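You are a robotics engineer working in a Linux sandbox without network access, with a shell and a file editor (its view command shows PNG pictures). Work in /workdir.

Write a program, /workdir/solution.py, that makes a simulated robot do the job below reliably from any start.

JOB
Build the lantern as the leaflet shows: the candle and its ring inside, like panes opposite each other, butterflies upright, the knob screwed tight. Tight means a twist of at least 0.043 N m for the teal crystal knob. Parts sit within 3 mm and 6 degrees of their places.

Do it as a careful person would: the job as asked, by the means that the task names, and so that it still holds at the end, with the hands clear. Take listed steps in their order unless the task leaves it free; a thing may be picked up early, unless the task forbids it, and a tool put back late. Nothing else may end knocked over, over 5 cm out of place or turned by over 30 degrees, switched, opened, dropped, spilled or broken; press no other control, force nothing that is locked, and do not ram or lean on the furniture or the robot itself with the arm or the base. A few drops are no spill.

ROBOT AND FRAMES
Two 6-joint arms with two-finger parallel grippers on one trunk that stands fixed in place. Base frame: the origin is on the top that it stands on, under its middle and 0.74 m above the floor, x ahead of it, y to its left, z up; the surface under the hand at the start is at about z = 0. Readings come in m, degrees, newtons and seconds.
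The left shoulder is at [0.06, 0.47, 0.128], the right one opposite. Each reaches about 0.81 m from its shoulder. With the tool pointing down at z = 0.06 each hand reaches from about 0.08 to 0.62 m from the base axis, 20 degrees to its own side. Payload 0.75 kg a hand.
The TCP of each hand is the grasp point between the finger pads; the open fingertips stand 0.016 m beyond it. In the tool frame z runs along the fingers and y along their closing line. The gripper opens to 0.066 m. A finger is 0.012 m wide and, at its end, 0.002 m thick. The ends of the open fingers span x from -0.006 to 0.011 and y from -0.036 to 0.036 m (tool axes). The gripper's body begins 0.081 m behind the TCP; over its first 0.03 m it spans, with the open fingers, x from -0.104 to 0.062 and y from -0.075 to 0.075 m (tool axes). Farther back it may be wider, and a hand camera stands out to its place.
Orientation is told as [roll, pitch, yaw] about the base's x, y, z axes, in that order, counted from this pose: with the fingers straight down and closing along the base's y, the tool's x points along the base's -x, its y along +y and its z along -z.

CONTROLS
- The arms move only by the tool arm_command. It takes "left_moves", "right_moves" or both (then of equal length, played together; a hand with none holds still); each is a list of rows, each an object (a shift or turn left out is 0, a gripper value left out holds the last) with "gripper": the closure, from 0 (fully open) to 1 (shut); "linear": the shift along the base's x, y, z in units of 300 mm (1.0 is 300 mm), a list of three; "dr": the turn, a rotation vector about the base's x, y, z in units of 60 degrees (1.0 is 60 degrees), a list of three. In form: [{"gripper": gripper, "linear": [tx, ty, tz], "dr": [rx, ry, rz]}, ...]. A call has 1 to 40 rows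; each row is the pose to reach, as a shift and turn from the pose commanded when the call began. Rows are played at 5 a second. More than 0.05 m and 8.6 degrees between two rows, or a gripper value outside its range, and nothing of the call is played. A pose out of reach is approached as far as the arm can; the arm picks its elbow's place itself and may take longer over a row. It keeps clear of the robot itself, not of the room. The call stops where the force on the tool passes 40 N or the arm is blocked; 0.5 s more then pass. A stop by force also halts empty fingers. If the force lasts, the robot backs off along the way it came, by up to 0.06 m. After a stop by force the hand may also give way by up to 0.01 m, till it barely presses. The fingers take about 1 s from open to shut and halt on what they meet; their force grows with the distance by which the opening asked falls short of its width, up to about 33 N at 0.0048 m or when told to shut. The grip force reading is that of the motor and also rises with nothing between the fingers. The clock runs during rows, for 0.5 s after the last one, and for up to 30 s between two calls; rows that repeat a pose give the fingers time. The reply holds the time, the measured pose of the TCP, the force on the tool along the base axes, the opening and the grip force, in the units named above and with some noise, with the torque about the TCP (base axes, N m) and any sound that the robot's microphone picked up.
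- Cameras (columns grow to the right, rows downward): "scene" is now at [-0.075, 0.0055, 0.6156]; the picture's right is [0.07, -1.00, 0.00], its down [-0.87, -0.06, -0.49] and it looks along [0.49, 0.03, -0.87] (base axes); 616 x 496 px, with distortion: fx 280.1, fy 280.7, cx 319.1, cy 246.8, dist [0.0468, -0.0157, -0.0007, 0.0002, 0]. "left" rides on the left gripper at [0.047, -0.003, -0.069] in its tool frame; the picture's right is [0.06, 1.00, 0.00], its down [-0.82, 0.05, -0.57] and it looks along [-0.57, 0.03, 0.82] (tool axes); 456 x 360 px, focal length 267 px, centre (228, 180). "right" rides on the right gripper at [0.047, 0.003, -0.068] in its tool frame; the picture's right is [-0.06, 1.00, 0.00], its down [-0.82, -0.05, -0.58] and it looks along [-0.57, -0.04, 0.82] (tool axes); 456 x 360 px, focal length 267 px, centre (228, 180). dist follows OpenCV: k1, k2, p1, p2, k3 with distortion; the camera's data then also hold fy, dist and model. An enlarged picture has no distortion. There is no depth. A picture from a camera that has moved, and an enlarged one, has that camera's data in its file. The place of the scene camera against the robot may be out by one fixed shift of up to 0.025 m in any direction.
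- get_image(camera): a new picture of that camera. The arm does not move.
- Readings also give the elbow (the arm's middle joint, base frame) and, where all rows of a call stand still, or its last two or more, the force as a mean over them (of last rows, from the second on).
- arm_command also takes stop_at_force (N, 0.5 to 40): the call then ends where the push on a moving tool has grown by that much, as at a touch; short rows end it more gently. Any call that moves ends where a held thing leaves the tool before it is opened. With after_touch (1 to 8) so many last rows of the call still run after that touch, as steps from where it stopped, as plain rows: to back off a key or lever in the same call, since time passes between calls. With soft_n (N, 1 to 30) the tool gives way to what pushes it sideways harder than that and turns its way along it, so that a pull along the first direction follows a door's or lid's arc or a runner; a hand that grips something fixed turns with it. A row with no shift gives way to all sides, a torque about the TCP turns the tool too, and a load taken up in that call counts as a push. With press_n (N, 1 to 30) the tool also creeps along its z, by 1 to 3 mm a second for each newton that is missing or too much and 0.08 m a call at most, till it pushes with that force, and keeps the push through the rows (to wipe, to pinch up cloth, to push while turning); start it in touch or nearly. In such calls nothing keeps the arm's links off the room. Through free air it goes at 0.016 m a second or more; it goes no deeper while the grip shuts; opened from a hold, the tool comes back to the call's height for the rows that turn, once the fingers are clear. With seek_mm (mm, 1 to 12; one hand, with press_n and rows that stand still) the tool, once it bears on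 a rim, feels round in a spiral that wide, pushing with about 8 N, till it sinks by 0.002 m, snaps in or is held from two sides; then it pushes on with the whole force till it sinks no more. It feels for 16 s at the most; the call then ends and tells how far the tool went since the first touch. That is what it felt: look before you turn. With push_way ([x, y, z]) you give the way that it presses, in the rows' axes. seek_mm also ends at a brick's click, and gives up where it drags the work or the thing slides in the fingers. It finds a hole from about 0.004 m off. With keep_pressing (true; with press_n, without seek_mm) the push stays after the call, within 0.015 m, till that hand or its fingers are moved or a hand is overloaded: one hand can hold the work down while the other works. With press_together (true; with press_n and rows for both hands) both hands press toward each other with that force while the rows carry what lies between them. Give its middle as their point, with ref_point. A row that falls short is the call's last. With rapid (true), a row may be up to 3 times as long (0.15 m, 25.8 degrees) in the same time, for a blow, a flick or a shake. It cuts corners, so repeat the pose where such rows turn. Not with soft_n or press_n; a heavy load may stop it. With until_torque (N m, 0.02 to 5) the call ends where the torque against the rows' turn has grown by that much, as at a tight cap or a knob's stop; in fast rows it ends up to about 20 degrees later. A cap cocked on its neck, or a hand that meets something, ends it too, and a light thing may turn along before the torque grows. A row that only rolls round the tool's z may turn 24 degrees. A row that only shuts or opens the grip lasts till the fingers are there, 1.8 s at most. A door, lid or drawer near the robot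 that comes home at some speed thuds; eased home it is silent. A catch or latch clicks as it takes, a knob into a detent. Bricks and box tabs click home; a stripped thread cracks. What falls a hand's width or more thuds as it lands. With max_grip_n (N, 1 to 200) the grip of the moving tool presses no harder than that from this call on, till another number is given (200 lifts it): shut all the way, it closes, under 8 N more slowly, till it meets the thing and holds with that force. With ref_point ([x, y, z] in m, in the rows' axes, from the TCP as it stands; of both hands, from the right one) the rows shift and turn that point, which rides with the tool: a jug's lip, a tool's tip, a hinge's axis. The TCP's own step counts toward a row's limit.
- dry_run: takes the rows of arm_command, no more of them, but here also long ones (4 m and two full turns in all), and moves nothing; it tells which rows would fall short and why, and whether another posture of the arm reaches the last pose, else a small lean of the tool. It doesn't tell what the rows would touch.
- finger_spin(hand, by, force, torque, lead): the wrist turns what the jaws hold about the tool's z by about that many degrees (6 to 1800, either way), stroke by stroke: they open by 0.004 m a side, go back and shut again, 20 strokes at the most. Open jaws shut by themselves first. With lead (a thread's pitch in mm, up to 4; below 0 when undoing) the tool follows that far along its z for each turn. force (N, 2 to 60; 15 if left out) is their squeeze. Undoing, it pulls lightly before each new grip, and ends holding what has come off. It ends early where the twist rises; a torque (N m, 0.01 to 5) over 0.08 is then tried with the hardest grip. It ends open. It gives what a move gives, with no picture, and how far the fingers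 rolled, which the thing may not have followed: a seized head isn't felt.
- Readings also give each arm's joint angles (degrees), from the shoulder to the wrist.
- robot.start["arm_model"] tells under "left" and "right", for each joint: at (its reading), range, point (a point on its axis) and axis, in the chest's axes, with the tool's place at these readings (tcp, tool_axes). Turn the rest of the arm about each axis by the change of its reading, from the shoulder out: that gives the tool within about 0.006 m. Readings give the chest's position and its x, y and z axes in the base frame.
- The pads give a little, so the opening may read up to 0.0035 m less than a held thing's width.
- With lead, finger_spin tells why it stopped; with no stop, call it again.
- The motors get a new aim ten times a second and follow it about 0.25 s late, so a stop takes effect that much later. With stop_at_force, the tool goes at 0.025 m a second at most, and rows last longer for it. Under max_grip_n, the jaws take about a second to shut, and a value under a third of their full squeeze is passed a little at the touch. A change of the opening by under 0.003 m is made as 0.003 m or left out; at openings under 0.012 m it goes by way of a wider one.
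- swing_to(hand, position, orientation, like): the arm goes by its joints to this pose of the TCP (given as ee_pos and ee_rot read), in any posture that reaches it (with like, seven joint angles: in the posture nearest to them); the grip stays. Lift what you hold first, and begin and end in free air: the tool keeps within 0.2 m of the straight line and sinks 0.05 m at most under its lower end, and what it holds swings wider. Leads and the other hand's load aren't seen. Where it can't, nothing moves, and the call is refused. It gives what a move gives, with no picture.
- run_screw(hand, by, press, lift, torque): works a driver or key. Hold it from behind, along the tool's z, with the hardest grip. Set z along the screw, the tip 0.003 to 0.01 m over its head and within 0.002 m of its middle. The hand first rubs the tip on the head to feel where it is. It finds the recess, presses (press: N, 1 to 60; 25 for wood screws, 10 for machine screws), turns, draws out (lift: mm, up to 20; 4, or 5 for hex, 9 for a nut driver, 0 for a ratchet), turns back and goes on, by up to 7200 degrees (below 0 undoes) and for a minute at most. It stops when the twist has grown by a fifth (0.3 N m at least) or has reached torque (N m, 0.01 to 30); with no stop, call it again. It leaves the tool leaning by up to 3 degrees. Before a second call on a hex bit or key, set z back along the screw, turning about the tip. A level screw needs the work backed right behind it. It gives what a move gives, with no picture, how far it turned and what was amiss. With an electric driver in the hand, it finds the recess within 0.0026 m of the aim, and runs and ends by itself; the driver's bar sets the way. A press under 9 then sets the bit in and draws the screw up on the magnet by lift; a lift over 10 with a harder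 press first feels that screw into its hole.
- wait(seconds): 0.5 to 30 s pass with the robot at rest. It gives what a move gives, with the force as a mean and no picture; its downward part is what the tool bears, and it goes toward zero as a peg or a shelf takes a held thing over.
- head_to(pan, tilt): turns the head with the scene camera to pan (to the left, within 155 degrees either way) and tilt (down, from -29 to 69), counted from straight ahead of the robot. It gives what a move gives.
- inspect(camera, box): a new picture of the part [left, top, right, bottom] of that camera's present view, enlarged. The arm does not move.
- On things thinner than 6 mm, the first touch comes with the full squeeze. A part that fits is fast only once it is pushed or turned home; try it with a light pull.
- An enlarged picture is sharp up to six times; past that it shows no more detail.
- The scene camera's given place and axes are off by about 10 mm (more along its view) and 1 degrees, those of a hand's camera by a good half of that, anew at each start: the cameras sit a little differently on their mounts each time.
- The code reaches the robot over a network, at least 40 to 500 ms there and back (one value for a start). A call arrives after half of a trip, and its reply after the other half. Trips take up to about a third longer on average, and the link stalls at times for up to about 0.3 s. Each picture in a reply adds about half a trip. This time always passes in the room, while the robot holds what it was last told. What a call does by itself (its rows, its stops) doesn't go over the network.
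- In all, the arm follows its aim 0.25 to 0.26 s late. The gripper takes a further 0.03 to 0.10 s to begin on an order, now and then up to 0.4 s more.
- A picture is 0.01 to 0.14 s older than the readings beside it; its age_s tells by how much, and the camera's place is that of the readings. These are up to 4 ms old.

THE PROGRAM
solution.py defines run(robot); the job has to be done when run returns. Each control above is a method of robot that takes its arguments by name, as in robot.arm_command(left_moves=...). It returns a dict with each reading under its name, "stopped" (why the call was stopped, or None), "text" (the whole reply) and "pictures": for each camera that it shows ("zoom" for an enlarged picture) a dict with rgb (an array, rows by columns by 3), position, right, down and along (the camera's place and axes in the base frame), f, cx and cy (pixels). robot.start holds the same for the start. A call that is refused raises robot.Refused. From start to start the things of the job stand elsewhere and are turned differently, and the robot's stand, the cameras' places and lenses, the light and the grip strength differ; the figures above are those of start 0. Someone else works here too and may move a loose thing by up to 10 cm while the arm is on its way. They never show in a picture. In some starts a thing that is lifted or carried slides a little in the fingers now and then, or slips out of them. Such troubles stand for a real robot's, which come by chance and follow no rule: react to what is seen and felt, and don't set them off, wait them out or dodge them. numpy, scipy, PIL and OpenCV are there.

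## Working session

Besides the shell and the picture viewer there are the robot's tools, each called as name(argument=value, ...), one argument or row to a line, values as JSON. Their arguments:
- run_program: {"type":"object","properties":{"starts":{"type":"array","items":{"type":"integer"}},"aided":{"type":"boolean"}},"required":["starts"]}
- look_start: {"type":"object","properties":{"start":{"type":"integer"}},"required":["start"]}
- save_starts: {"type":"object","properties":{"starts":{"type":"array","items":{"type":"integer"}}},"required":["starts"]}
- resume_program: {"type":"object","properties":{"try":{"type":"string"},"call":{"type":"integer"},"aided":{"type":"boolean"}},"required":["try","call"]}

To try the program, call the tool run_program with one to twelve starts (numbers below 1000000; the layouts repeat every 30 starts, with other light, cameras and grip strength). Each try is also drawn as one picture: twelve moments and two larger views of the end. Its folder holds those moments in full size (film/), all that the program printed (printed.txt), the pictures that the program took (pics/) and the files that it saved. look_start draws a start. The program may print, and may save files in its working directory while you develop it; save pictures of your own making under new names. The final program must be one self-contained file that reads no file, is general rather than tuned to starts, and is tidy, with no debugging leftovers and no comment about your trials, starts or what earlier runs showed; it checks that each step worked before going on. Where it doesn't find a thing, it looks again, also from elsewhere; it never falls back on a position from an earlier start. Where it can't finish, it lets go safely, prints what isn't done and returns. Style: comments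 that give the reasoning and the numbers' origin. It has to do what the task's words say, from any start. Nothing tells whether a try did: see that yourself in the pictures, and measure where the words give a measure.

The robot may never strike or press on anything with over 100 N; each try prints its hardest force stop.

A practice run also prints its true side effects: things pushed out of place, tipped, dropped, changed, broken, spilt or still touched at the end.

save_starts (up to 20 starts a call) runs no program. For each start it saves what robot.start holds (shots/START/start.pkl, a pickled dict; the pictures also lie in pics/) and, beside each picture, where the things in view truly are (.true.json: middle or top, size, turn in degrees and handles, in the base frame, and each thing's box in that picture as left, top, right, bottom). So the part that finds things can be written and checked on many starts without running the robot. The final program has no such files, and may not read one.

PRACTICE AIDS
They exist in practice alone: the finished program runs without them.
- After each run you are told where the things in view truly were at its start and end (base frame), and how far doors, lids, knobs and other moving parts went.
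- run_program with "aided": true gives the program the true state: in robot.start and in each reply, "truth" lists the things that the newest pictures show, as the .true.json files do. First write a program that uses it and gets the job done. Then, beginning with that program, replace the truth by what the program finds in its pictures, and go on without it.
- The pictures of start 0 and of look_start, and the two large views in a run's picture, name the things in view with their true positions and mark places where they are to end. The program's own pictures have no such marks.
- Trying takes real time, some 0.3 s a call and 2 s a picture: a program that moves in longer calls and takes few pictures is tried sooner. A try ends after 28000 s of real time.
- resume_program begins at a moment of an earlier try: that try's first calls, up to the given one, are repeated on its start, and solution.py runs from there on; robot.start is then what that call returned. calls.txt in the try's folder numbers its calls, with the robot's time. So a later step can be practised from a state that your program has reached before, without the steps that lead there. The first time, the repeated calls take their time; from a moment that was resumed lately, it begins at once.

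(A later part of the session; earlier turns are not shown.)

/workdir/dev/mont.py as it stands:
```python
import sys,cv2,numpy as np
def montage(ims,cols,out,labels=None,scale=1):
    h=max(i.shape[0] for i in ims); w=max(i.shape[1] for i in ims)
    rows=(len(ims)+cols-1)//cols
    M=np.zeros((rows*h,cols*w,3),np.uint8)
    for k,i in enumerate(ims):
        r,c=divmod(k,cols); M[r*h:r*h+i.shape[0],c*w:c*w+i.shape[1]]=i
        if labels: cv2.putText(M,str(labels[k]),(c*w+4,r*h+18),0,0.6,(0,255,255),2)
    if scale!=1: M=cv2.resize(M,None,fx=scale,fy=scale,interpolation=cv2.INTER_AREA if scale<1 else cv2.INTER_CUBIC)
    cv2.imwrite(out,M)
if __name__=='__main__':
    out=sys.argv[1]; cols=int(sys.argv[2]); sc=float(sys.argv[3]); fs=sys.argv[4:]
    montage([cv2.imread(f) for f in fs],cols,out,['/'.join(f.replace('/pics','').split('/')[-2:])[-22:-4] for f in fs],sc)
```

```bash
cd /workdir && cat src/f_find.py src/g_plan.py
```

```text
# ------------------------------------------------------------------------- calibrating, finding

# Spreads for fit(), in level axes about a thing's middle.
ANYHOW = np.r_[[4 * MM] * 3, 4 * DEG, 4 * DEG, 8 * DEG]
LEANING = np.r_[4 * MM, 4 * MM, 1 * MM, 5 * DEG, 5 * DEG, 8 * DEG]
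LEVEL = np.r_[4 * MM, 4 * MM, 0.4 * MM, 0.2 * DEG, 0.2 * DEG, 8 * DEG]
SEEN = 0.55  # things in plain view meet 0.7 to 0.9 of their outline, chance fits under 0.45
# Points whose views cover the part of the bench that the hands can reach, the middle first.
LOOKOUTS = [(0.30, -0.02), (0.42, -0.10), (0.40, -0.33), (0.27, -0.37), (0.16, -0.28), (0.07, -0.20), (0.18, -0.12),
            (0.16, 0.05), (0.04, 0.18), (0.16, 0.22), (0.28, 0.30), (0.40, 0.22)]
BENCH_MIDDLE, BENCH_REACH = np.array([0.27, 0, 0]), 0.48
TILE = 44 * MM  # within this a thing's picture keeps its form, so that scan() need only shift it


def peaks(scores, poses, shifts, count):
    """The best-scoring poses of a scan, without their close neighbours."""
    best = []
    for k in np.argsort(-scores.max(1))[:20 * count]:
        pose = shift(*shifts[scores[k].argmax()]) @ poses[k]
        if len(best) < count and all((apart(pose, earlier) > (8 * MM, 25 * DEG)).any() for earlier in best):
            best.append(pose)
    return best


def best_of(fits):
    return max(fits, key=lambda pair: pair[1], default=(None, 0))


def nearest_twin(shape, pose, reference):
    return min(shape.twins(pose), key=lambda twin: apart(twin, reference)[1])


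class Sighting:
    """Where 24 points on the edges of a thing showed in a view."""

    def __init__(self, thing, seen_at, view):
        seen_at = nearest_twin(thing.shape, seen_at, thing.pose)
        points, tangents = thing.shape.edges(seen_at, view.eye)
        shown = np.flatnonzero(view.sees(points))
        shown = shown[np.linspace(0, len(shown) - 1, 24).astype(int)]
        self.thing, self.view, self.points = thing, view, apply(inverse(seen_at), points[shown])
        self.pixels, _, self.normals = view.outline(points[shown], tangents[shown])

    def misses(self):
        """How many pixels off those edges the present calibration puts the points."""
        view, arm = self.view, self.view.arm
        local = apply(inverse(arm.camera_on(arm.tool_at(view.joints))) @ self.thing.pose, self.points)
        return ((view.centre + view.f * local[:, :2] / local[:, 2:] - self.pixels) * self.normals).sum(1)


class Finder(Bench):
    """Finds things with the hand cameras."""

    def __init__(self, robot):
        super().__init__(robot)
        self.candle, self.ring, self.roof, self.knob = (Thing(shape) for shape in (CANDLE, RING, ROOF, KNOB))
        self.posts, self.panes = ([Thing(shape) for _ in SLOTS] for shape in (POST, PANE))
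        self.things += [self.candle, self.ring, *self.posts, *self.panes, self.roof, self.knob]
        self.sightings = []

    # ---- calibration

    def spot_base(self, view, near, reach):
        """The base's pose as a camera sees it whose own pose is still off by centimetres, or None."""
        view.hide([])
        poses = [shift(*(near + tile)) @ shift(z=lift * MM) @ turn(Z, yaw * DEG)
                 for tile in grid(reach, TILE) for lift in (-16, 0, 16, 32) for yaw in range(0, 90, 6)]
        shifts = grid(TILE / 2, 4 * MM)
        fits = []
        for pose in peaks(scan(BASE, poses, shifts, view, 3 * MM), poses, shifts, 8):
            for width in (5 * MM, 2 * MM):
                pose, share = fit(BASE, pose, [view], shift(*BASE.middle(pose)), 3 * ANYHOW, width)
            fits.append((pose, share))
        pose, share = best_of(fits)
        return pose if share > 0.68 else None  # the roof, as wide but without a cup, gets up to 0.6

    def find_base_roughly(self):
        for x, y in LOOKOUTS:
            target = np.array([x, y, 0])
            self.base.pose = self.spot_base(self.look_down(target, 0.33), target, 4 * TILE)
            if self.base.pose is not None:
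                return
        raise Trouble('the base is nowhere to be seen')

    def sight_base(self, arm, count):
        """Pictures of the base from postures as unlike each other as possible."""
        obstacles, target = self.obstacles(), self.base.middle
        postures = np.array([arm.joints_for(tool) for tool, _, _ in
                             self.viewpoints(arm, target, (0.2, 0.25, 0.3, 0.35), range(-50, 21, 10))])
        postures = postures[[gap(arm.solids(joints, FULLY_OPEN), obstacles) > 20 * MM for joints in postures]]
        chosen = [self.chance.integers(len(postures))]
        while len(chosen) < count:
            unlike = np.linalg.norm((postures[:, None] - postures[chosen]) * (3, 3, 3, 2, 2, 1), axis=2)
            chosen.append(unlike.min(1).argmax())
        if not self.resting(self.other(arm)):
            self.travel(self.other(arm), self.other(arm).rest)
        sightings = []
        for joints in sorted(postures[chosen], key=lambda joints: joints[5]):
            self.travel(arm, arm.tool_at(joints), FULLY_OPEN)
            view = self.view(arm, around(BASE, self.base.pose, 35 * MM))
            pose = self.spot_base(view, target * (1, 1, 0), TILE)
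            if pose is not None:
                sightings.append(Sighting(self.base, pose, view))
        return sightings

    def adjust(self, sightings):
        """Fits both arms' errors and the places of the things sighted; returns each sighting's miss in pixels."""
        def misses(values):
            for arm, errors in zip(self.arms, values[:unknowns].reshape(2, -1)):
                arm.errors = errors * ERROR_SPREAD
            for thing, (x, y, yaw) in zip(things, values[unknowns:].reshape(-1, 3)):
                thing.pose = shift(x, y, BOARD_TOP if thing is self.base else 0) @ turn(Z, yaw)
            return np.array([sighting.misses() for sighting in sightings])

        things, unknowns = list({sighting.thing: None for sighting in sightings}), 2 * len(ERROR_SPREAD)
        values = np.concatenate([arm.errors / ERROR_SPREAD for arm in self.arms]
                                + [(*thing.pose[:2, 3], heading(thing.pose)) for thing in things])
        trust = 1
        for tolerated in (8, 3, 1, 1):
            # A point is good to 0.6 pixels. Sightings that stay far off are given less and less weight.
            values = least_squares(lambda v: np.r_[(misses(v) * trust).ravel() / 0.6, v[:unknowns]], values,
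                                   x_scale='jac', max_nfev=4).x
            miss = np.sqrt((misses(values) ** 2).mean(1))
            trust = 1 / (1 + (miss[:, None] / tolerated) ** 2)
        return miss

    def calibrate(self):
        """Finds the base and calibrates the arms on it; 7 views give 42 numbers for each arm's 20 errors."""
        for arm in self.arms:
            arm.errors = np.zeros(len(ERROR_SPREAD))
        self.find_base_roughly()
        self.sightings = [sighting for arm in self.arms for sighting in self.sight_base(arm, 7)]
        misses = self.adjust(self.sightings) if self.sightings else []
        agreeing = [sighting.view.arm for sighting, miss in zip(self.sightings, misses) if miss < 1.5]
        if min(agreeing.count(arm) for arm in self.arms) < 5:
            raise Trouble('the sightings of the base do not agree')

    # ---- finding

    def screen(self, thing, view):
        """Lets all other things hide what lies behind them in the view; returns their solids."""
        others = self.solids(but=[thing, *self.riders(thing)]) + [self.leaflet()]
        view.hide(others)
        return others

    def candidates(self, thing, attitude, view, centre, reach):
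        """Poses, with their shares, at which the view may show a loose thing within reach of a point."""
        def shows(spot):
            if angle_between(view.eye - spot, (0, 0, 1)) > 45 * DEG and reach:
                return False
            colours = np.vstack([view.colours(spot + shifts + (0, 0, z * MM)) for z in (20, 55)])
            return (shape.colour(colours).sum() if shape.colour else len(colours)) > 8

        def levels(spot):
            over = [top.high[Z] * (top.distance(spot + shifts + (0, 0, top.high[Z] - 4 * MM)) < 0) for top in tops]
            return np.unique(np.max(over, axis=0))

        shape, others = thing.shape, self.screen(thing, view)
        tops = BOARD.at(self.board.pose) + ([] if thing is self.base else BASE.at(self.base.pose)[:1])
        # A large thing is sought in steps twice as coarse. Turns go by two steps at its rim.
        tile = TILE * (2 if shape.radius > 60 * MM else 1)
        pitch, shifts = tile / 12, grid(tile / 2, tile / 12)
        span = 2 * np.pi / (shape.folds if attitude is UPRIGHT else 1)
        yaws = np.linspace(0, span, int(span * shape.radius / (2 * pitch)) + 1, endpoint=False)
        poses = [shift(spot[X], spot[Y], level) @ turn(Z, yaw) @ attitude
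                 for spot in centre * (1, 1, 0) + grid(reach, tile) if shows(spot)
                 for level in levels(spot) for yaw in yaws]
        guesses = peaks(scan(shape, poses, shifts, view, 0.7 * pitch), poses, shifts, 6) if poses else []
        return [(pose, share) for pose, share in (self.refine(shape, guess, view) for guess in guesses)
                if share > 0.8 * SEEN and gap(shape.at(pose), others) > -5 * MM]

    @staticmethod
    def refine(shape, pose, view):
        """Fits a thing at rest: level on the top under it, unless it clearly leans, as over an edge."""
        level = fit(shape, pose, [view], shift(*shape.middle(pose)), LEVEL, 3 * MM)
        leaning = fit(shape, level[0], [view], shift(*shape.middle(pose)), LEANING, 3 * MM)
        pose, share = leaning if leaning[1] > level[1] + 0.06 else level
        if shape.colour:
            passed = shape.colour(view.colours(apply(pose, shape.swatch)))
            share *= min(1, 2 * passed.sum() / (len(passed) + 1))
        return pose, share

    def confirm(self, thing, views, centre, reach):
        """Looks closely, from two sides, at what the views suggest. Tells whether the thing was found."""
        shape = thing.shape
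        for attitude in ATTITUDES[shape]:
            guesses = [guess for view in views for guess in self.candidates(thing, attitude, view, centre, reach)]
            for _ in range(2):
                if not guesses:
                    break
                guess, close, found = best_of(guesses)[0], [], []
                middle = shape.middle(guess)
                guesses = [pair for pair in guesses if np.linalg.norm(shape.middle(pair[0]) - middle) > 25 * MM]
                while len(found) == len(close) < 2:
                    close.append(self.look_down(middle, 0.27, around(shape, guess, 25 * MM), close))
                    pose, share = best_of(self.candidates(thing, attitude, close[-1], middle, 0))
                    found += [pose] * bool(share > SEEN)
                if len(found) == 2 and apart(*found)[0] < 8 * MM:
                    self.place(thing, found[0] if thing.pose is None else nearest_twin(shape, found[0], thing.pose))
                    return True
        return False

    def overview(self):
        """Views of the whole bench; no two rounds are alike, so the fingers hide other places."""
        return [self.look_down(np.r_[spot + self.chance.uniform(-25, 25, 2) * MM, 0], 0.33) for spot in LOOKOUTS]

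    def find_board(self, views):
        """Finds the board, which faces the robot. Its edges carry the calibration out over the whole bench."""
        for view in views:
            view.hide(self.solids(but=[self.board]))
        poses = [shift(*(BENCH_MIDDLE + tile)) @ turn(Z, yaw * DEG)
                 for tile in grid(4 * TILE, 2 * TILE) for yaw in np.arange(-15, 16, 1.5)]
        shifts = grid(TILE, 7 * MM)
        scores = sum(scan(BOARD, poses, shifts, view, 5 * MM) for view in views[::2])
        pose, _ = best_of(fit(BOARD, pose, views, shift(*pose[:3, 3]), LEVEL * (1, 1, 0, 0, 0, 1), 5 * MM)
                          for pose in peaks(scores, poses, shifts, 4))
        self.board.pose, sightings = pose, list(self.sightings)
        self.fill_racks()
        for view in views:
            view.hide(self.solids(but=[self.board]))
            seen_at, share = fit(BOARD, pose, [view], shift(*view.eye), np.r_[[3 * MM] * 3, [0.5 * DEG] * 3], 4 * MM)
            if share > SEEN:
                sightings.append(Sighting(self.board, seen_at, view))
        if len(sightings) < len(self.sightings) + len(views) / 2:
            raise Trouble('the sightings of the board do not agree')
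        self.adjust(sightings)
        self.fill_racks()
        for view in views:
            view.camera = view.arm.camera_on(view.arm.tool_at(view.joints))

    def fill_racks(self):
        """Notes the posts and panes in their slots, which are 13 and 18 mm deep."""
        for post, (x, y) in zip(self.posts, POST_SLOTS):
            post.pose, post.on = self.board.pose @ shift(x * MM, y * MM, 17 * MM), self.board
        for pane, (x, y) in zip(self.panes, PANE_SLOTS):
            pane.pose, pane.on = self.board.pose @ shift(x * MM, y * MM, 14 * MM) @ turn(Z, np.pi / 2), self.board

    def sort_panes(self, views):
        """Names the panes: above its butterfly a pane is grey, so the two least red there are the teal ones."""
        def redness(pane):
            colours = np.vstack([view.colours(apply(pane.pose, PANE.swatch)) for view in views
                                 if abs(apply(inverse(pane.pose), view.eye)[Y]) > 60 * MM] + [np.empty((0, 3))])
            if not len(colours):
                raise Trouble('the face of a pane was not in view')
            return np.median(colours[:, 0] / (colours[:, 1] + 1.0))

        views = views + [self.look_down(self.panes[k].middle, 0.27) for k in (0, -1)]
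        for view in views:
            view.hide(self.solids())
        for k, pane in enumerate(sorted(self.panes, key=redness)):
            pane.name = 'teal pane' if k < 2 else 'butterfly pane'

    def survey(self):
        """Finds whatever has not been found yet."""
        views = self.overview()
        if self.panes[0].name == PANE.name:
            self.find_board(views)
            self.sort_panes(views)
        missing = [thing.name for thing in (self.roof, self.candle, self.ring, self.knob)
                   if thing.pose is None and not self.confirm(thing, views, BENCH_MIDDLE, BENCH_REACH)]
        if missing:
            raise Trouble('not seen: ' + ', '.join(missing))
        self.surveyed = True

    def search(self, thing):
        """Finds a lost thing: first around its last place, then anywhere."""
        views = []
        for _ in range(3):
            views.append(self.look_down(thing.middle * (1, 1, 0), 0.33, unlike=views))
        if not (self.confirm(thing, views, thing.middle, 0.15)
                or self.confirm(thing, self.overview(), BENCH_MIDDLE, BENCH_REACH)):
            raise Trouble(f'the {thing.name} is nowhere to be seen')


# ------------------------------------------------------------------------------------- planning

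# How each part is handled, in mm. The fingers take it at `height` above its foot, where it is `width`
# across, with that point `depth` beyond the TCP. It first meets the lantern at `entry` above its seat.
Handling = collections.namedtuple('Handling', 'height width depth entry')
HANDLING = {shape: Handling(*np.multiply(sizes, MM)) for shape, sizes in {
    BASE: (23, 48, 14, 0), CANDLE: (36, 38, 6, 6), RING: (6, 48, 12, 46), POST: (99, 16, 6, 13),
    PANE: (88, 3, 6, 107), ROOF: (33, 32, 10, 9.5), KNOB: (23.5, 27, 9, 4)}.items()}
STAND_OFF = 35 * MM  # drawn back by this much, the fingertips are clear of any of the parts
LIFT = 35 * MM  # twice the depth of the deepest rack
HOVER = 30 * MM  # above the entry; clears the pegs on the posts, and the flame, which is 21 mm high

# grasp is the tool's pose in the part's axes; source and target are the twins of its poses to be used.
Plan = collections.namedtuple('Plan', 'cost arm thing grasp source target')


def grasp_on(shape, tilt):
    handling = HANDLING[shape]
    return shift(z=handling.height) @ pointing(0, tilt) @ shift(z=-handling.depth)


def opening_for(shape, play):
    return min(HANDLING[shape].width + 2 * play, FULLY_OPEN)


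def strain(joints):
    """Grows as the arm stretches, leans back, straightens its wrist or winds it up."""
    _, shoulder, _, roll, pitch, spin = joints / DEG
    excess = (shoulder - 20) / 30, (-15 - shoulder) / 30, (40 - pitch) / 25, abs(roll) / 150, (abs(spin) - 90) / 120
    return np.sum(np.maximum(excess, 0) ** 2)


class Planner(Finder):
    """Chooses the arm and the grasp with which a part gets from one pose to another."""

    def easiest_twin(self, arm, thing, pose, grasp, play, rise):
        """The cost of working on a part at a pose with that grasp, and the twin for which it is least."""
        shape, options = thing.shape, []
        for twin in shape.twins(pose):
            tool = twin @ grasp
            postures = [arm.joints_for(each) for each in (tool, tool @ shift(z=-STAND_OFF), raised(tool, rise))]
            # The fingers must close level, or one of them would strike the top that the part is on.
            if abs(tool[Z, Y]) < np.sin(9 * DEG) and all(map(arm.allows, postures)):
                options.append((max(map(strain, postures)) + 0.5 * (1 + tool[Z, Z]), postures, twin))
        best, opening = (np.inf, None), opening_for(shape, play)
        obstacles = self.obstacles(but=[thing]) if options else []
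        for cost, postures, twin in sorted(options, key=lambda option: option[0]):
            if cost < best[0] and gap(arm.solids(postures[0], opening), obstacles, 1 * MM) > -0.5 * MM:
                # Room to spare is judged 6 mm higher, so that the top underneath does not count.
                postures[0] = arm.joints_for(raised(twin @ grasp, 6 * MM))
                room = min(gap(arm.solids(joints, opening), obstacles, 8 * MM) for joints in postures)
                cost += 2 * (1 - room / (8 * MM)) ** 2
                if room > 1 * MM and cost < best[0]:
                    best = cost, twin
        return best

    def plan(self, things, target, source=None):
        """The easiest way to bring one of these like things to a pose, or None."""
        plans = []
        for arm, tilt in itertools.product(self.arms, (0, 12, 24, 35, 45, 55, 66, -12, -24, -35, -45, -55, -66)):
            shape = things[0].shape
            grasp = grasp_on(shape, tilt * DEG)
            put, there = self.easiest_twin(arm, things[0], target, grasp, 7 * MM, HANDLING[shape].entry + HOVER)
            for thing in things:
                if put < min((plan.cost for plan in plans), default=np.inf):
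                    pose = thing.pose if source is None else source
                    pick, here = self.easiest_twin(arm, thing, pose, grasp, 11 * MM, LIFT)
                    plans += [Plan(pick + put, arm, thing, grasp, here, there)] * (here is not None)
        return min(plans, key=lambda plan: plan.cost, default=None)

    def free_places(self, thing, near, yaw, room):
        """Upright poses on the bare board with room around them, the nearest to a point first."""
        shape, top = thing.shape, BOARD.at(self.board.pose)[0]
        others = BOARD.at(self.board.pose)[1:] + self.solids(but=[self.board, thing, *self.riders(thing)])
        for offset in sorted(grid(0.2, 10 * MM), key=np.linalg.norm):
            pose = shift(near[X] + offset[X], near[Y] + offset[Y], BOARD_TOP) @ turn(Z, yaw)
            foot = shape.solids[0].at(pose)
            if (top.distance(foot.points * (1, 1, 0) + (0, 0, BOARD_TOP / 2)).max() < 0
                    and gap([foot], others, room) >= room):
                yield pose
```

```bash
cd /workdir && cat src/h_job.py dev/dbg.py dev/hooks.py dev/vt.py dev/t_plan.py
```

```text
# ------------------------------------------------------------------------------------- building

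# Both arms reach this place well. The right one is a little nearer, as it must stand upright over the knob.
WORKPLACE = np.array([0.28, -0.04, 0])
# Spreads for fit(), in tool axes: between the pads a part can slide and pivot, but do little else.
IN_FINGERS = np.r_[3 * MM, 1.5 * MM, 3 * MM, 1 * DEG, 5 * DEG, 2 * DEG]
# What is left of a camera's error after the calibration.
CAMERA_DOUBT = np.r_[[1.5 * MM] * 3, [0.25 * DEG] * 3]


class Builder(Planner):
    """Puts the lantern together."""

    def holds(self, arm):
        """The pads give by up to 3.5 mm; shut on nothing, the fingers read under half a millimetre."""
        return arm.reading('opening') > max(HANDLING[arm.load.shape].width - 5 * MM, 0.8 * MM)

    # ---- picking up

    def eye_up(self, arm, thing, pose):
        """The pose of a thing just ahead of the hand, by the hand's own camera."""
        shape = thing.shape
        view = self.view(arm, around(shape, pose, 15 * MM))
        self.screen(thing, view)
        middle = shift(*shape.middle(pose))
        # What stands in a rack has hardly any play, and must not be taken for its neighbour.
        poses = [middle @ turn(Z, yaw * DEG) @ inverse(middle) @ pose for yaw in (0, -8, 8)]
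        shifts = grid(10 * MM, 1.5 * MM)
        guesses = [pose] + ([] if thing.on else peaks(scan(shape, poses, shifts, view, 1 * MM), poses, shifts, 2))
        pose, share = best_of(self.refine(shape, guess, view) for guess in guesses)
        if share < 0.8 * SEEN:
            thing.lost = not thing.on
            raise Trouble(f'the {thing.name} is not where it was')
        return pose

    def close_on(self, arm, thing, pose, grasp, force=200):
        """From the stand-off, looks at a thing, reaches in and grips it. Returns the thing's pose."""
        for _ in range(3):
            arm.settle(pose @ grasp @ shift(z=-STAND_OFF), 2 * MM)
            pose = self.eye_up(arm, thing, pose)
            if apart(arm.tool, pose @ grasp @ shift(z=-STAND_OFF))[0] < 4 * MM:
                break
        arm.line(pose @ grasp @ shift(z=-5 * MM), 10 * MM)
        arm.settle(pose @ grasp)
        if apart(arm.tool, pose @ grasp)[0] > 4 * MM:
            raise Trouble(f'the fingers met something on their way to the {thing.name}')
        if not -5 * MM < arm.grip(0, force) - HANDLING[thing.shape].width < 4 * MM or arm.reading('opening') < 0.8 * MM:
            arm.grip(opening_for(thing.shape, 11 * MM))
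            raise Trouble(f'the fingers missed the {thing.name}')
        return pose

    def pick(self, plan):
        arm, thing = plan.arm, plan.thing
        tool, opening = plan.source @ plan.grasp, opening_for(thing.shape, 11 * MM)
        self.make_room(arm, arm.solids(arm.joints_for(tool)))
        self.travel(arm, tool @ shift(z=-STAND_OFF - 10 * MM), opening)
        pose = self.close_on(arm, thing, plan.source, plan.grasp)
        self.place(thing, pose @ inverse(plan.source) @ thing.pose)
        arm.load, arm.in_hand, thing.on = thing, inverse(arm.tool) @ pose, None
        arm.line(raised(arm.tool, LIFT), 8 * MM)

    # ---- putting in

    def register(self, view):
        """Corrects a view's camera so that the lantern is where it is noted; only the relation matters."""
        lantern = Group([self.base] + [part for part in self.riders(self.base) if part.shape is not PANE])
        moved, share = fit(lantern, np.eye(4), [view], shift(*self.base.middle), CAMERA_DOUBT, 2.5 * MM)
        view.camera = inverse(moved) @ view.camera
        return moved, share

    def watch(self, arm, seat, unlike=None):
        """The other hand's view of the load and its seat; from a new side if views are given to differ from."""
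        shape, watcher = arm.load.shape, self.other(arm)
        mouth = raised(seat, HANDLING[shape].entry)
        points = np.vstack([around(shape, arm.held, 10 * MM), apply(mouth, square(70, -25)), apply(mouth, square(70, 0))])
        if unlike is None:
            view = self.view(watcher, points)
        else:
            foot = shape.solids[0].points
            foot = foot[foot[:, Z] < 1 * MM][::3]
            key_points = np.vstack([apply(raised(mouth, height), foot) for height in (2 * MM, HOVER, HOVER + 20 * MM)])
            way_down = [solid for height in (0, 50 * MM, 100 * MM) if height < HANDLING[shape].entry + HOVER
                        for solid in arm.solids(arm.joints_for(raised(seat, height) @ inverse(arm.in_hand)))]
            view = self.look_across(watcher, key_points, points, way_down + arm.solids(loaded=True), unlike)
        view.hide(self.solids() + shape.at(arm.held))
        moved, share = self.register(view)
        if share < 0.7 * SEEN:
            raise Trouble('the lantern is not where it was')
        view.hide(self.solids())
        return view

    def gauge(self, arm, views):
        """Measures how the load lies in the fingers, where it may have slid or pivoted."""
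        shape, tool = arm.load.shape, arm.tool
        pads = tool @ shift(z=HANDLING[shape].depth)
        poses = [pads @ turn(Y, pivot * DEG) @ inverse(pads) @ arm.held for pivot in np.arange(-21, 22, 1.5)]
        shifts = grid(12 * MM, 1.5 * MM, tool[:3, X], tool[:3, Z])
        scores = sum(scan(shape, poses, shifts, view, 1 * MM) for view in views)
        unmoved = fit(shape, arm.held, views, pads, IN_FINGERS)
        slid = best_of(fit(shape, pose, views, pads, IN_FINGERS) for pose in peaks(scores, poses, shifts, 3))
        pose, share = slid if slid[1] > unmoved[1] + 0.04 else unmoved
        if share < 0.7 * SEEN:
            raise Trouble(f'the {arm.load.name} cannot be made out in the hand')
        return pose, share

    def line_up(self, arm, seat, height):
        """Brings the load's foot to just above a height over its seat, coming from above as it will go on."""
        for attempt in range(8):
            for above in (10 * MM, 4 * MM):
                arm.line(raised(seat, height + above) @ inverse(arm.in_hand), 10 * MM)
            if np.linalg.norm(difference(arm.held, seat)[:2]) < (0.5 + 0.1 * attempt) * MM:
                return

    def lower(self, arm, seat, height, step):
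        """Lowers the load in steps to a height over its seat, or until it stays behind as it meets something.

        The arm is a spring of about 0.6 N a millimetre, so 4 mm of lag are a light push.
        """
        aim = arm.held[Z, 3] - seat[Z, 3]
        while aim > height and arm.held[Z, 3] - seat[Z, 3] < aim + 4 * MM:
            aim = max(aim - step, height)
            arm.line(raised(seat, aim) @ inverse(arm.in_hand), 5 * MM, free=False)
        return arm.held[Z, 3] - seat[Z, 3] < max(height, 0) + 3 * MM

    def sunk(self, arm, seat, height):
        """Whether the other hand's camera sees the load at most that high over its seat, and in line with it."""
        pose, _ = self.gauge(arm, [self.watch(arm, seat)])
        offset = difference(seat, pose)
        return offset[Z] < height and np.linalg.norm(offset[:2]) < 2.5 * MM and np.linalg.norm(offset[3:5]) < 4 * DEG

    def insert(self, arm, seat):
        shape = arm.load.shape
        entry = HANDLING[shape].entry
        self.travel(arm, raised(seat, entry + HOVER) @ inverse(arm.in_hand))
        for attempt in range(6):
            views = []
            for _ in range(2):
                views.append(self.watch(arm, seat, views))
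            arm.in_hand = inverse(arm.tool) @ self.gauge(arm, views)[0]
            # Should the same aim fail twice, the fault is in the aim; so then it is varied.
            aim = shift(*self.chance.normal(0, 0.8 * MM * (attempt > 1), 2)) @ seat
            self.line_up(arm, aim, entry + HOVER - 10 * MM)
            self.line_up(arm, aim, entry)
            entered = self.lower(arm, aim, max(entry - 12 * MM, 0), 3 * MM)
            if entered and entry > 20 * MM:
                entered = self.sunk(arm, seat, entry - 6 * MM) and self.lower(arm, aim, 6 * MM, 12 * MM)
            if entered and self.lower(arm, aim, -6 * MM, 3 * MM) and self.sunk(arm, seat, 1.5 * MM):
                return
            arm.line(raised(arm.tool, entry + HOVER - difference(seat, arm.held)[Z]), 8 * MM)
        raise Trouble(f'the {arm.load.name} does not go in')

    def release(self, arm, pose, on=None):
        thing, tool = arm.load, arm.tool
        self.place(thing, pose)
        arm.load, thing.on = None, on
        arm.grip(opening_for(thing.shape, 7 * MM))
        arm.line(tool @ shift(z=-STAND_OFF), 10 * MM)

    def set_down(self, arm, pose):
        self.travel(arm, raised(pose, HOVER) @ inverse(arm.in_hand))
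        self.line_up(arm, pose, 0)
        self.lower(arm, pose, -8 * MM, 3 * MM)
        self.release(arm, pose)

    # ---- the steps

    def move_base(self):
        """Brings the base to where both arms work well, with its sides at 45 degrees to the right arm."""
        for target in itertools.islice(self.free_places(self.base, WORKPLACE, 15 * DEG, 22 * MM), 0, 40, 8):
            plan = self.plan([self.base], target)
            if plan:
                self.pick(plan)
                self.set_down(plan.arm, plan.target)
                self.place(self.base, self.eye_up(plan.arm, self.base, self.base.pose))
                return

    def fit_part(self, parts, seat):
        plan = self.plan([part for part in parts if part.on is not self.base], self.base.pose @ seat)
        if not plan:
            raise Trouble(f'no arm can bring the {parts[0].name} to its place')
        self.pick(plan)
        self.insert(plan.arm, plan.target)
        self.release(plan.arm, plan.target, self.base)

    def screw(self):
        knob, grasp = self.knob, grasp_on(KNOB, 0)
        arm = min(self.arms, key=lambda arm: apart(arm.shoulder, knob.pose)[0])
        self.travel(self.other(arm), self.other(arm).rest)
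        pose = min((twin for twin in KNOB.twins(knob.pose) if arm.reaches(twin @ grasp)),
                   key=lambda twin: arm.joints_for(twin @ grasp)[5])
        self.travel(arm, pose @ grasp @ shift(z=-STAND_OFF), opening_for(KNOB, 11 * MM))
        pose = self.close_on(arm, knob, pose, grasp, 10)
        for stroke in range(12):
            for _ in range(2):
                stopped = arm.twist(135 * DEG)
                if stopped:
                    break
            arm.grip(opening_for(KNOB, 9 * MM))
            if stopped:
                break
            pose = raised(pose, -0.75 * MM)
            arm.follow(list(np.linspace(arm.joints, arm.joints_for(pose @ grasp), 20)[1:]))
            arm.settle(pose @ grasp)
            arm.grip(0, 10)
        arm.line(raised(arm.tool, STAND_OFF))

    def build(self):
        for arm in self.arms:
            arm.start()
        self.calibrate()
        for _ in range(3):
            with contextlib.suppress(Trouble):
                self.survey()
                break
        self.move_base()
        self.fit_part([self.candle], shift(z=20 * MM))
        self.fit_part([self.ring], shift(z=26 * MM))
        seats = [shift(x * MM, y * MM, 7 * MM) for x, y in CORNERS]
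        for seat in sorted(seats, key=lambda seat: -apart(self.arms[0].shoulder, self.base.pose @ seat)[0]):
            self.fit_part(self.posts, seat)
        for side in range(4):
            name = ('butterfly pane', 'teal pane')[side % 2]
            self.fit_part([pane for pane in self.panes if pane.name == name], turn(Z, side * np.pi / 2) @ shift(0, 44 * MM, 20 * MM))
        self.fit_part([self.roof], shift(z=126.5 * MM))
        self.fit_part([self.knob], shift(z=172.5 * MM))
        self.screw()
        for arm in self.arms:
            self.travel(arm, arm.rest)

# ======================= development overlay (not part of the final program) =======================
import pickle, time, glob, sys, traceback
np.set_printoptions(precision=2, suppress=True, linewidth=170)
def fe(a,b):
    e=difference(a,b); return '%5.1f %5.1f %5.1f |%5.1f %5.1f %5.1f'%(*(e[:3]/MM),*(e[3:]/DEG))
LOG=open('log.txt','w'); T0=time.time()
def log(*a): print('%4d %5.0f %4.0f'%(PX.n,PX.t,time.time()-T0),*a,file=LOG,flush=True)
class Proxy:
    def __init__(s,robot):
        s.r=robot; s.start=robot.start; s.Refused=robot.Refused; s.n=0; s.t=0; s.truth=robot.start.get('truth'); s.calls=[]
    def __getattr__(s,name):
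        if name.startswith('__'): raise AttributeError(name)
        def f(**k):
            s.n+=1; r=getattr(s.r,name)(**k); s.t=r.get('time_s',s.t); s.truth=r.get('truth')
            s.calls.append((s.n,name,k,{a:b for a,b in r.items() if a not in('pictures','text')}))
            odd=[l for l in r['text'].split('\n') if l and not l.startswith(('left','right','time','chest','head','hardest','stops'))] if name not in ('get_image','inspect') else []
            if odd: log('TEXT',odd)
            return r
        return f
VIEWS=[]
_view=Bench.view
def view(self,arm,points=None):
    v=_view(self,arm,points); v.id=len(VIEWS)
    VIEWS.append(dict(png=cv2.imencode('.png',v.rgb)[1],f=v.f,cx=v.centre[0]+.5,cy=v.centre[1]+.5,T=v.camera,side=arm.side,n=PX.n,truth=PX.truth,
        q=[a.joints for a in self.arms],open=[a.reading('opening') for a in self.arms],err=[a.errors for a in self.arms],mount=[a.mount for a in self.arms],
        things=[(t.name,t.shape.name,t.pose,self.things.index(t.on) if t.on else None,t.lost) for t in self.things],load=[(self.things.index(a.load),a.in_hand) if a.load else None for a in self.arms],
        tag='/'.join(f.name for f in traceback.extract_stack()[-4:-1])))
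    return v
Bench.view=view
def save(): pickle.dump(dict(views=VIEWS,calls=PX.calls),open('state.pkl','wb'))
def wrap(cls,name,show):
    f=getattr(cls,name)
    def g(*a,**k):
        t=time.time(); pre=dict(held=[x.held if x.load else None for x in B.arms])
        try: r=f(*a,**k)
        except Trouble as e: log(name,'TROUBLE',e); raise
        PRE.update(pre); log(name,show(r,*a,**k),'%.1fs'%(time.time()-t)); return r
    setattr(cls,name,g)
PRE={}
def mm(p): return '(%.1f %.1f %.1f)'%tuple(np.array(p)*1e3)
def tru(name,p):
    c=[t for t in PX.truth or [] if t['name'].split()[-1]==name.split()[-1]]
    if not c: return ''
    t=min(c,key=lambda t:np.linalg.norm(t['centre']-p)); return 'TRUE%s t%d'%(mm(t['centre']-p),t['tilt'])
def tilt(T): return angle_between(T[:3,2],(0,0,1))/DEG
wrap(Finder,'confirm',lambda r,s,t,*a:'%s %s v%d'%(t.name,r and mm(t.middle)+' t%.1f '%tilt(t.pose)+tru(t.name,t.middle),len(VIEWS)-1))
wrap(Finder,'adjust',lambda r,s,*a:'n%d med %.2f max %s'%(len(r),np.median(r),np.sort(r)[-3:]))
wrap(Finder,'sort_panes',lambda r,s,*a:(mm(s.board.pose[:3,3]),[p.name[0] for p in s.panes]))
wrap(Planner,'plan',lambda r,s,*a:r and '== %s %s cost %.2f tilt %.0f from %s to %s q %s'%(r.thing.name,r.arm.side,r.cost,np.arcsin(r.grasp[0,2])/DEG,mm(r.source[:3,3]),mm(r.target[:3,3]),(r.arm.joints_for(r.target@r.grasp)/DEG).astype(int)))
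_ref=Finder.refine
def _refine(*a): r=_ref(*a); PRE['share']=max(PRE.get('share',0),r[1]); return r
Finder.refine=staticmethod(_refine)
_eye=Builder.eye_up
def _eye_up(*a): PRE['share']=0; return _eye(*a)
Builder.eye_up=_eye_up
wrap(Builder,'eye_up',lambda r,s,a,t,p:'v%d %.2f '%(len(VIEWS)-1,PRE['share'])+fe(p@shift(z=HANDLING[t.shape].height),r@shift(z=HANDLING[t.shape].height))+' '+tru(t.name,t.shape.middle(r)))
wrap(Builder,'close_on',lambda r,s,a,t,p,g,*x:fe(r@g,a.tool)+' open %.1f'%(a.reading('opening')*1e3))
wrap(Builder,'register',lambda r,s,v,*a:'v%d %.2f '%(v.id,r[1])+fe(s.base.pose,r[0]@s.base.pose)+' az %.0f el %.0f d %.0f'%(np.arctan2(*(v.eye-s.base.middle)[1::-1])/DEG,np.arcsin(-v.camera[2,2])/DEG-14,np.linalg.norm(v.eye-s.base.middle)*1e3))
wrap(Builder,'gauge',lambda r,s,a,v,*x:'%.2f '%r[1]+fe(a.held,r[0])+' '+tru(a.load.name,a.load.shape.middle(r[0])))
wrap(Builder,'line_up',lambda r,s,a,seat,h:'%.0f '%(h*1e3)+fe(seat,a.held))
wrap(Builder,'lower',lambda r,s,a,seat,h,*x:'%s %.0f '%(r,h*1e3)+fe(seat,a.held))
wrap(Builder,'sunk',lambda r,*a:r)
wrap(Builder,'insert',lambda r,*a:'')
wrap(Arm,'twist',lambda r,a,*x:(r,a.reading('moment')[2],a.reading('opening'),int(a.joints[5]/DEG)))
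def run(robot):
  global PX,B
  PX=Proxy(robot); B=Builder(PX)
  try: B.build(); log('done')
  except Exception: log('FAILED',traceback.format_exc()[-600:])
  finally: save()
# helpers for looking at fits
import sys,glob,pickle,time
sys.path.insert(0,'/workdir/dev')
from mont import montage
exec(''.join(open(f).read() for f in sorted(glob.glob('/workdir/src/[a-y]_*.py'))))
np.set_printoptions(precision=2,suppress=True,linewidth=170)
def load(n): return pickle.load(open(glob.glob('/workdir/runs/%03d_*'%n)[0]+'/state.pkl','rb'))
def fe(a,b):
    e=difference(a,b); return '%5.1f %5.1f %5.1f |%5.1f %5.1f %5.1f'%(*(e[:3]/MM),*(e[3:]/DEG))
def draw(v,items,crop=True,n=450,hid=True):
    P=[]
    for sh,T,col in items:
        p,_=sh.edges(T,v.eye)
        if hid and v.free is not None: p=p[v.sees(p)]
        P.append((v.project(p)[0],col))
    a=np.vstack([p for p,_ in P]); a=a[((a>0)&(a<v.size)).all(1)]
    if crop and len(a): c=(a.min(0)+a.max(0))/2; w=(a.max(0)-a.min(0)).max()*0.58+4
    else: c=v.size/2; w=v.size[0]/2
    s=n/2/w; M=np.array([[s,0,n/2-s*c[0]],[0,s,n/2-s*c[1]]])
    im=cv2.warpAffine(np.ascontiguousarray(v.rgb[...,::-1]),M,(n,n),flags=cv2.INTER_CUBIC)
    for p,col in P:
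        for u in np.clip(p@M[:,:2].T+M[:,2],-99,2000): cv2.circle(im,(int(u[0]*16),int(u[1]*16)),16,col,-1,cv2.LINE_AA,4)
    return im
RED=(0,0,255);GRN=(0,255,0);BLU=(255,80,0)
def loadr(name): return pickle.load(open(glob.glob('/workdir/runs/'+name)[0]+'/state.pkl','rb'))
SHAPES={s.name:s for s in globals().values() if isinstance(s,Shape)}
TRUE={'lantern base':'base','cream votive candle':'candle','gold candle ring':'ring','lantern post':'post','butterfly pane':'pane','teal pane':'pane','lantern roof':'roof','teal crystal knob':'knob','post rack':'post rack','pane rack':'pane rack','green project board':'board'}
class FakeRobot:
    def __init__(s,i=0): s.start=pickle.load(open('/workdir/shots/%d/start.pkl'%i,'rb'))
_FB=Bench(FakeRobot())
def setarms(b,d,err=True):
    for k,a in enumerate(b.arms):
        if err: a.errors=d['err'][k]
        a.mount=d['mount'][k]; T=a.forward(d['q'][k]); a.commanded=T
        a.readings[a.side+'_ee_pos']=T[:3,3]; a.readings[a.side+'_ee_rot']=Rotation.from_matrix((T@pointing(0,0))[:3,:3]).as_euler('xyz',degrees=True); a.readings[a.side+'_opening']=d['open'][k]
def mkview(d,b=None,err=True):
    b=b or _FB; setarms(b,d,err)
    v=View(dict(rgb=cv2.imdecode(d['png'],1),f=d['f'],cx=d['cx'],cy=d['cy']),b.arms[d['side']=='right'],[s for a in b.arms for s in a.solids()]); v.d=d
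    return v
def truths(st):
    T={}
    for d in st['views']:
        for t in d['truth'] or []: T[t['name'],tuple(t['centre'])]=t
    return list(T.values())
def mkbench(d,cls=None):
    b=(cls or globals().get('Builder',Finder))(FakeRobot()); b.surveyed=True
    for t,r in zip(b.things,d['things']):
        t.name,t.pose=r[0],r[2]
        if len(r)>3: t.on=None if r[3] is None else b.things[r[3]]; t.lost=r[4]
    for k,a in enumerate(b.arms):
        a.errors=d['err'][k]; a.mount=d['mount'][k]; T=a.forward(d['q'][k]); a.commanded=T
        a.readings[a.side+'_ee_pos']=T[:3,3]; a.readings[a.side+'_ee_rot']=Rotation.from_matrix((T@pointing(0,0))[:3,:3]).as_euler('xyz',degrees=True); a.readings[a.side+'_opening']=d['open'][k]
        if d['load'][k]: a.load=b.things[d['load'][k][0]]; a.in_hand=d['load'][k][1]
    return b
exec(open('/workdir/dev/vt.py').read())
import json
def world(i):
    T={}
    for f in glob.glob(f'/workdir/shots/{i}/pics/*.true.json'):
        for t in json.load(open(f))['things']:
            if t['name'] in TRUE: T[TRUE[t['name']]]=t
    b=Builder(FakeRobot(i)); b.surveyed=True
    c=np.array(T['post rack']['centre'])-(.05,.125,0) if 'post rack' in T else np.array(T['pane rack']['centre'])-(.05,-.155,0) if 'pane rack' in T else T['board']['centre']
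    b.board.pose=shift(c[0],c[1]); b.fill_racks()
    for k,p in enumerate(b.panes): p.name=('butterfly pane','teal pane')[k//2]
    for t in (b.base,b.candle,b.ring,b.roof,b.knob):
        if t.name not in T: return None
        d=T[t.name]; t.pose=shift(*d['centre'])@turn(Z,d['yaw']*DEG)@turn(Y,-d['tilt']*DEG*(d['tilt']>10))@shift(z=-t.shape.height/2)
    return b
if __name__=='__main__':
  for i in map(int,sys.argv[1:]):
    b=world(i); t0=time.time()
    if b is None: print(i,'incomplete'); continue
    o=[]
    def do(parts,T,on):
        p=b.plan([x for x in parts if x.on is not b.base],T)
        if p is None: o.append(parts[0].name[:3]+':NONE'); x=[x for x in parts if x.on is not b.base][0]; x.pose=T; x.on=on; return
        o.append('%s:%s%d/%.1f'%(p.thing.name[:3],p.arm.side[0],round(np.arcsin(p.grasp[0,2])/DEG),p.cost)); p.thing.pose=p.target; p.thing.on=on
    T=next(b.free_places(b.base,WORKPLACE,15*DEG,22*MM)); do([b.base],T,None); P=b.base.pose
    do([b.candle],P@shift(z=.02),b.base); do([b.ring],P@shift(z=.026),b.base)
    for s in sorted([P@shift(x*MM,y*MM,7*MM) for x,y in CORNERS],key=lambda s:-apart(b.arms[0].shoulder,s)[0]): do(b.posts,s,b.base)
    for k in (0,2,1,3): do([p for p in b.panes if p.name[0]=='bt'[k%2]],P@turn(Z,k*np.pi/2)@shift(0,.044,.02),b.base)
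    do([b.roof],P@shift(z=.1265),b.base); do([b.knob],P@shift(z=.1725),b.base)
    print(i,(T[:2,3]*1e3).astype(int),*o,'%.0fs'%(time.time()-t0),flush=True)
```

```bash
cd /workdir && cut -c1-190 runs/030_start20/log.txt | awk '$1>=380' | head -90
```

```text
 381   710  743 register v70 0.71  -0.5  -0.5   1.3 | -0.1   0.1   0.2 az 63 el -14 d 311 0.0s
 381   710  743 gauge 0.61  -2.1  -0.8  -0.6 | -0.7   0.7  -1.5 TRUE(2.9 -2.1 -0.1) t1 0.1s
 395   731  763 line_up 127   0.1   0.2 131.8 |  0.1   0.0  -0.1 19.5s
 403   743  773 line_up 107  -0.4   0.4 110.9 |  0.2  -0.1  -0.1 10.2s
 407   750  781 lower False 95   0.8   1.6 105.0 |  0.9  -0.4   0.0 8.0s
 410   754  787 register v71 0.72  -0.6  -0.7   1.8 | -0.3   0.2   0.1 az 63 el 1 d 382 0.0s
 413   760  793 register v72 0.71   0.7  -0.5  -0.3 |  0.0  -0.2   0.1 az 131 el 16 d 458 0.0s
 413   760  793 gauge 0.69  -0.1   1.6   1.2 |  0.7  -0.6   2.2 TRUE(2.8 -3.6 -0.8) t2 0.1s
 417   766  798 line_up 127   0.1   0.4 130.7 |  0.1   0.1  -0.2 5.6s
 419   769  801 line_up 107   0.4   0.2 108.8 | -0.2  -0.0   0.1 2.8s
 424   777  809 lower True 95  -0.8  -0.1  94.1 | -0.1   0.2   0.2 7.5s
 425   777  809 register v73 0.74   0.5  -0.4   0.0 |  0.0  -0.3   0.4 az 131 el 16 d 457 0.0s
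 425   777  809 gauge 0.61   1.2  -0.5  -0.7 |  0.0  -0.5  -0.0 TRUE(2.4 -2.9 0.3) t0 0.1s
 425   777  809 sunk True 0.8s
 433   792  841 lower True 6  -0.2   0.5   7.7 | -0.0   0.1   0.1 31.7s
 437   798  851 lower True -6   0.8   2.2   1.1 |  0.4  -0.5   0.5 10.3s
 438   798  852 register v74 0.82  -0.2   0.3   1.0 | -0.1   0.1   0.0 az 132 el 16 d 456 0.0s
 438   798  852 gauge 0.54 -15.6  -4.5   5.2 | -0.2   0.6  -0.4 TRUE(18.1 -0.0 -5.6) t1 0.0s
 438   798  852 sunk False 0.9s
 441   808  868 register v75 0.63   0.5   0.5   0.6 | -0.2  -0.1   0.1 az 96 el 1 d 390 0.0s
 443   811  872 register v76 0.65  -0.3   0.1   1.4 | -0.2   0.1   0.1 az 63 el -14 d 313 0.0s
 443   811  872 gauge 0.69  -0.8  -0.5  -0.2 | -0.1   0.7   0.1 TRUE(2.9 -2.6 -0.2) t0 0.1s
 447   818  877 line_up 127  -0.0   0.2 131.2 |  0.1   0.1  -0.1 5.4s
 451   824  882 line_up 107  -0.1  -0.2 110.9 |  0.1   0.3   0.1 5.2s
 457   832  900 lower True 95  -0.4   0.7  93.6 | -0.0   0.1   0.4 17.5s
 458   832  901 register v77 0.63  -0.0   0.9   1.5 | -0.4   0.1   0.0 az 63 el -14 d 313 0.0s
 458   832  901 gauge 0.72  -0.7  -1.4   0.4 | -0.3   0.1   0.1 TRUE(3.8 -1.7 -0.4) t0 0.0s
 458   832  901 sunk True 0.7s
 466   847  937 lower True 6   0.1   0.4   7.1 |  0.3  -0.0   0.1 36.4s
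 468   851  944 lower False -6  -0.2   1.9   5.2 |  0.5  -0.2   0.2 7.1s
 471   857  956 register v78 0.70  -0.5  -0.4   1.6 | -0.4   0.1   0.2 az 62 el 1 d 382 0.0s
 473   861  960 register v79 0.64  -0.2  -0.2   0.0 |  0.0   0.0   0.3 az 96 el -15 d 321 0.0s
 473   861  960 gauge 0.65   0.1   0.1   0.1 | -0.0   0.1  -0.1 TRUE(3.0 -2.8 -0.7) t1 0.1s
 475   864  963 line_up 127  -0.2   0.1 131.4 |  0.2  -0.1   0.1 2.9s
 481   873  971 line_up 107  -0.4  -0.3 110.0 | -0.1   0.0  -0.0 8.2s
 487   882  989 lower True 95  -0.8  -0.2  94.2 | -0.2   0.4   0.1 17.5s
 488   882  990 register v80 0.59  -0.0  -1.1   0.4 | -0.2  -0.0   0.1 az 96 el -14 d 322 0.0s
 488   882  990 gauge 0.61  -0.0  -1.0  -0.5 | -0.1  -0.1   0.3 TRUE(3.1 -2.2 -0.0) t0 0.0s
 488   882  990 sunk False 0.8s
 491   887  995 register v81 0.61   0.0  -0.5   0.1 | -0.1   0.1   0.3 az 96 el -14 d 322 0.0s
 493   890  998 register v82 0.72  -0.6  -0.3   1.5 | -0.3   0.2   0.2 az 62 el 1 d 381 0.0s
 493   890  998 gauge 0.64  -0.3  -0.1  -0.0 |  0.0   0.1  -0.1 TRUE(3.3 -3.3 -0.4) t0 0.1s
 499   900 1006 line_up 127   0.1  -0.2 131.2 | -0.3   0.1   0.1 7.5s
 505   909 1014 line_up 107  -0.2  -0.3 112.2 |  0.0   0.1  -0.3 7.8s
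 511   917 1028 lower True 95   0.5   0.2  95.4 |  0.2  -0.1  -0.2 14.3s
 512   917 1029 register v83 0.74  -0.0   0.6   1.9 | -0.4   0.0   0.1 az 62 el 1 d 380 0.0s
 512   917 1029 gauge 0.70   0.3   0.4   0.8 |  0.4  -0.3   0.3 TRUE(3.2 -3.0 -1.5) t0 0.0s
 512   917 1029 sunk True 1.0s
 520   933 1069 lower True 6   0.8   0.5   5.8 | -0.3  -0.1   0.0 40.2s
 524   939 1086 lower True -6   1.3   3.5   0.7 |  0.6  -0.7   0.4 16.9s
 525   939 1087 register v84 0.52  -0.8   0.0   1.8 | -0.2  -0.1   0.5 az 61 el 1 d 381 0.0s
 525   939 1087 gauge 0.66  -2.5  -0.7  -0.3 | -1.1   0.2  -2.4 TRUE(5.4 -4.2 0.3) t2 0.0s
 525   939 1087 sunk False 0.8s
 529   946 1103 register v85 0.70  -0.2   0.0   1.7 | -0.4   0.1   0.2 az 62 el 1 d 379 0.0s
 531   950 1107 register v86 0.60  -0.1  -0.1   0.2 |  0.0   0.0   0.3 az 96 el -15 d 322 0.0s
 531   950 1107 gauge 0.68  -0.8  -0.8  -0.3 | -0.5   0.7  -0.1 TRUE(2.8 -3.2 -0.4) t0 0.1s
 533   953 1111 line_up 127   0.2   0.1 130.8 | -0.0  -0.1  -0.1 3.7s
 537   960 1118 line_up 107  -0.4  -0.3 110.5 | -0.0   0.0  -0.0 6.8s
 543   968 1132 lower True 95   0.3   0.8  95.5 |  0.1  -0.1   0.1 14.2s
 544   968 1133 register v87 0.60   0.1  -0.4   0.6 | -0.3  -0.1   0.2 az 97 el -14 d 322 0.0s
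 544   968 1133 gauge 0.52   0.5  -1.9  -0.6 | -0.3  -0.3   0.7 TRUE(2.3 -0.9 0.8) t0 0.1s
 544   968 1133 sunk True 1.0s
 552   984 1165 lower True 6   0.3   0.8   5.6 |  0.2   0.0   0.1 31.6s
 556   990 1182 lower True -6   1.6   3.0   0.5 |  0.5  -0.5   0.4 17.0s
 557   990 1183 register v88 0.79  -0.8   2.6   0.7 | -0.1   0.1   0.0 az 97 el -14 d 320 0.0s
 557   990 1183 gauge 0.60  -1.7   4.2   1.5 |  1.0   1.5  -2.5 TRUE(3.1 -6.6 -1.2) t0 0.1s
 557   990 1183 sunk False 1.2s
 559   996 1198 insert TROUBLE the butterfly pane does not go in
 559   996 1198 FAILED fit_part([pane for pane in self.panes if pane.name == name], turn(Z, side * np.pi / 2) @ shift(0, 44 * MM, 20 * MM))
    ~~~~~~~~~~~~~^^^^^^^^^^^^^^^^^^^^^^^^^^^^^^^^^^^^^^^^^^^^^^^^^^^^^^^^^^^^^^^^^^^^^^^^^^^^^^^^^^^^^^^^^^^^^^^^^^^^^^^^^^^^
  File "solution.py", line 1405, in fit_part
    self.insert(plan.arm, plan.target)
    ~~~~~~~~~~~^^^^^^^^^^^^^^^^^^^^^^^
  File "solution.py", line 1487, in g
    try: r=f(*a,**k)
           ~^^^^^^^^
  File "solution.py", line 1373, in insert
    raise Trouble(f'the {arm.load.name} does not go in')
<run_path>.Trouble: the butterfly pane does not go in
```

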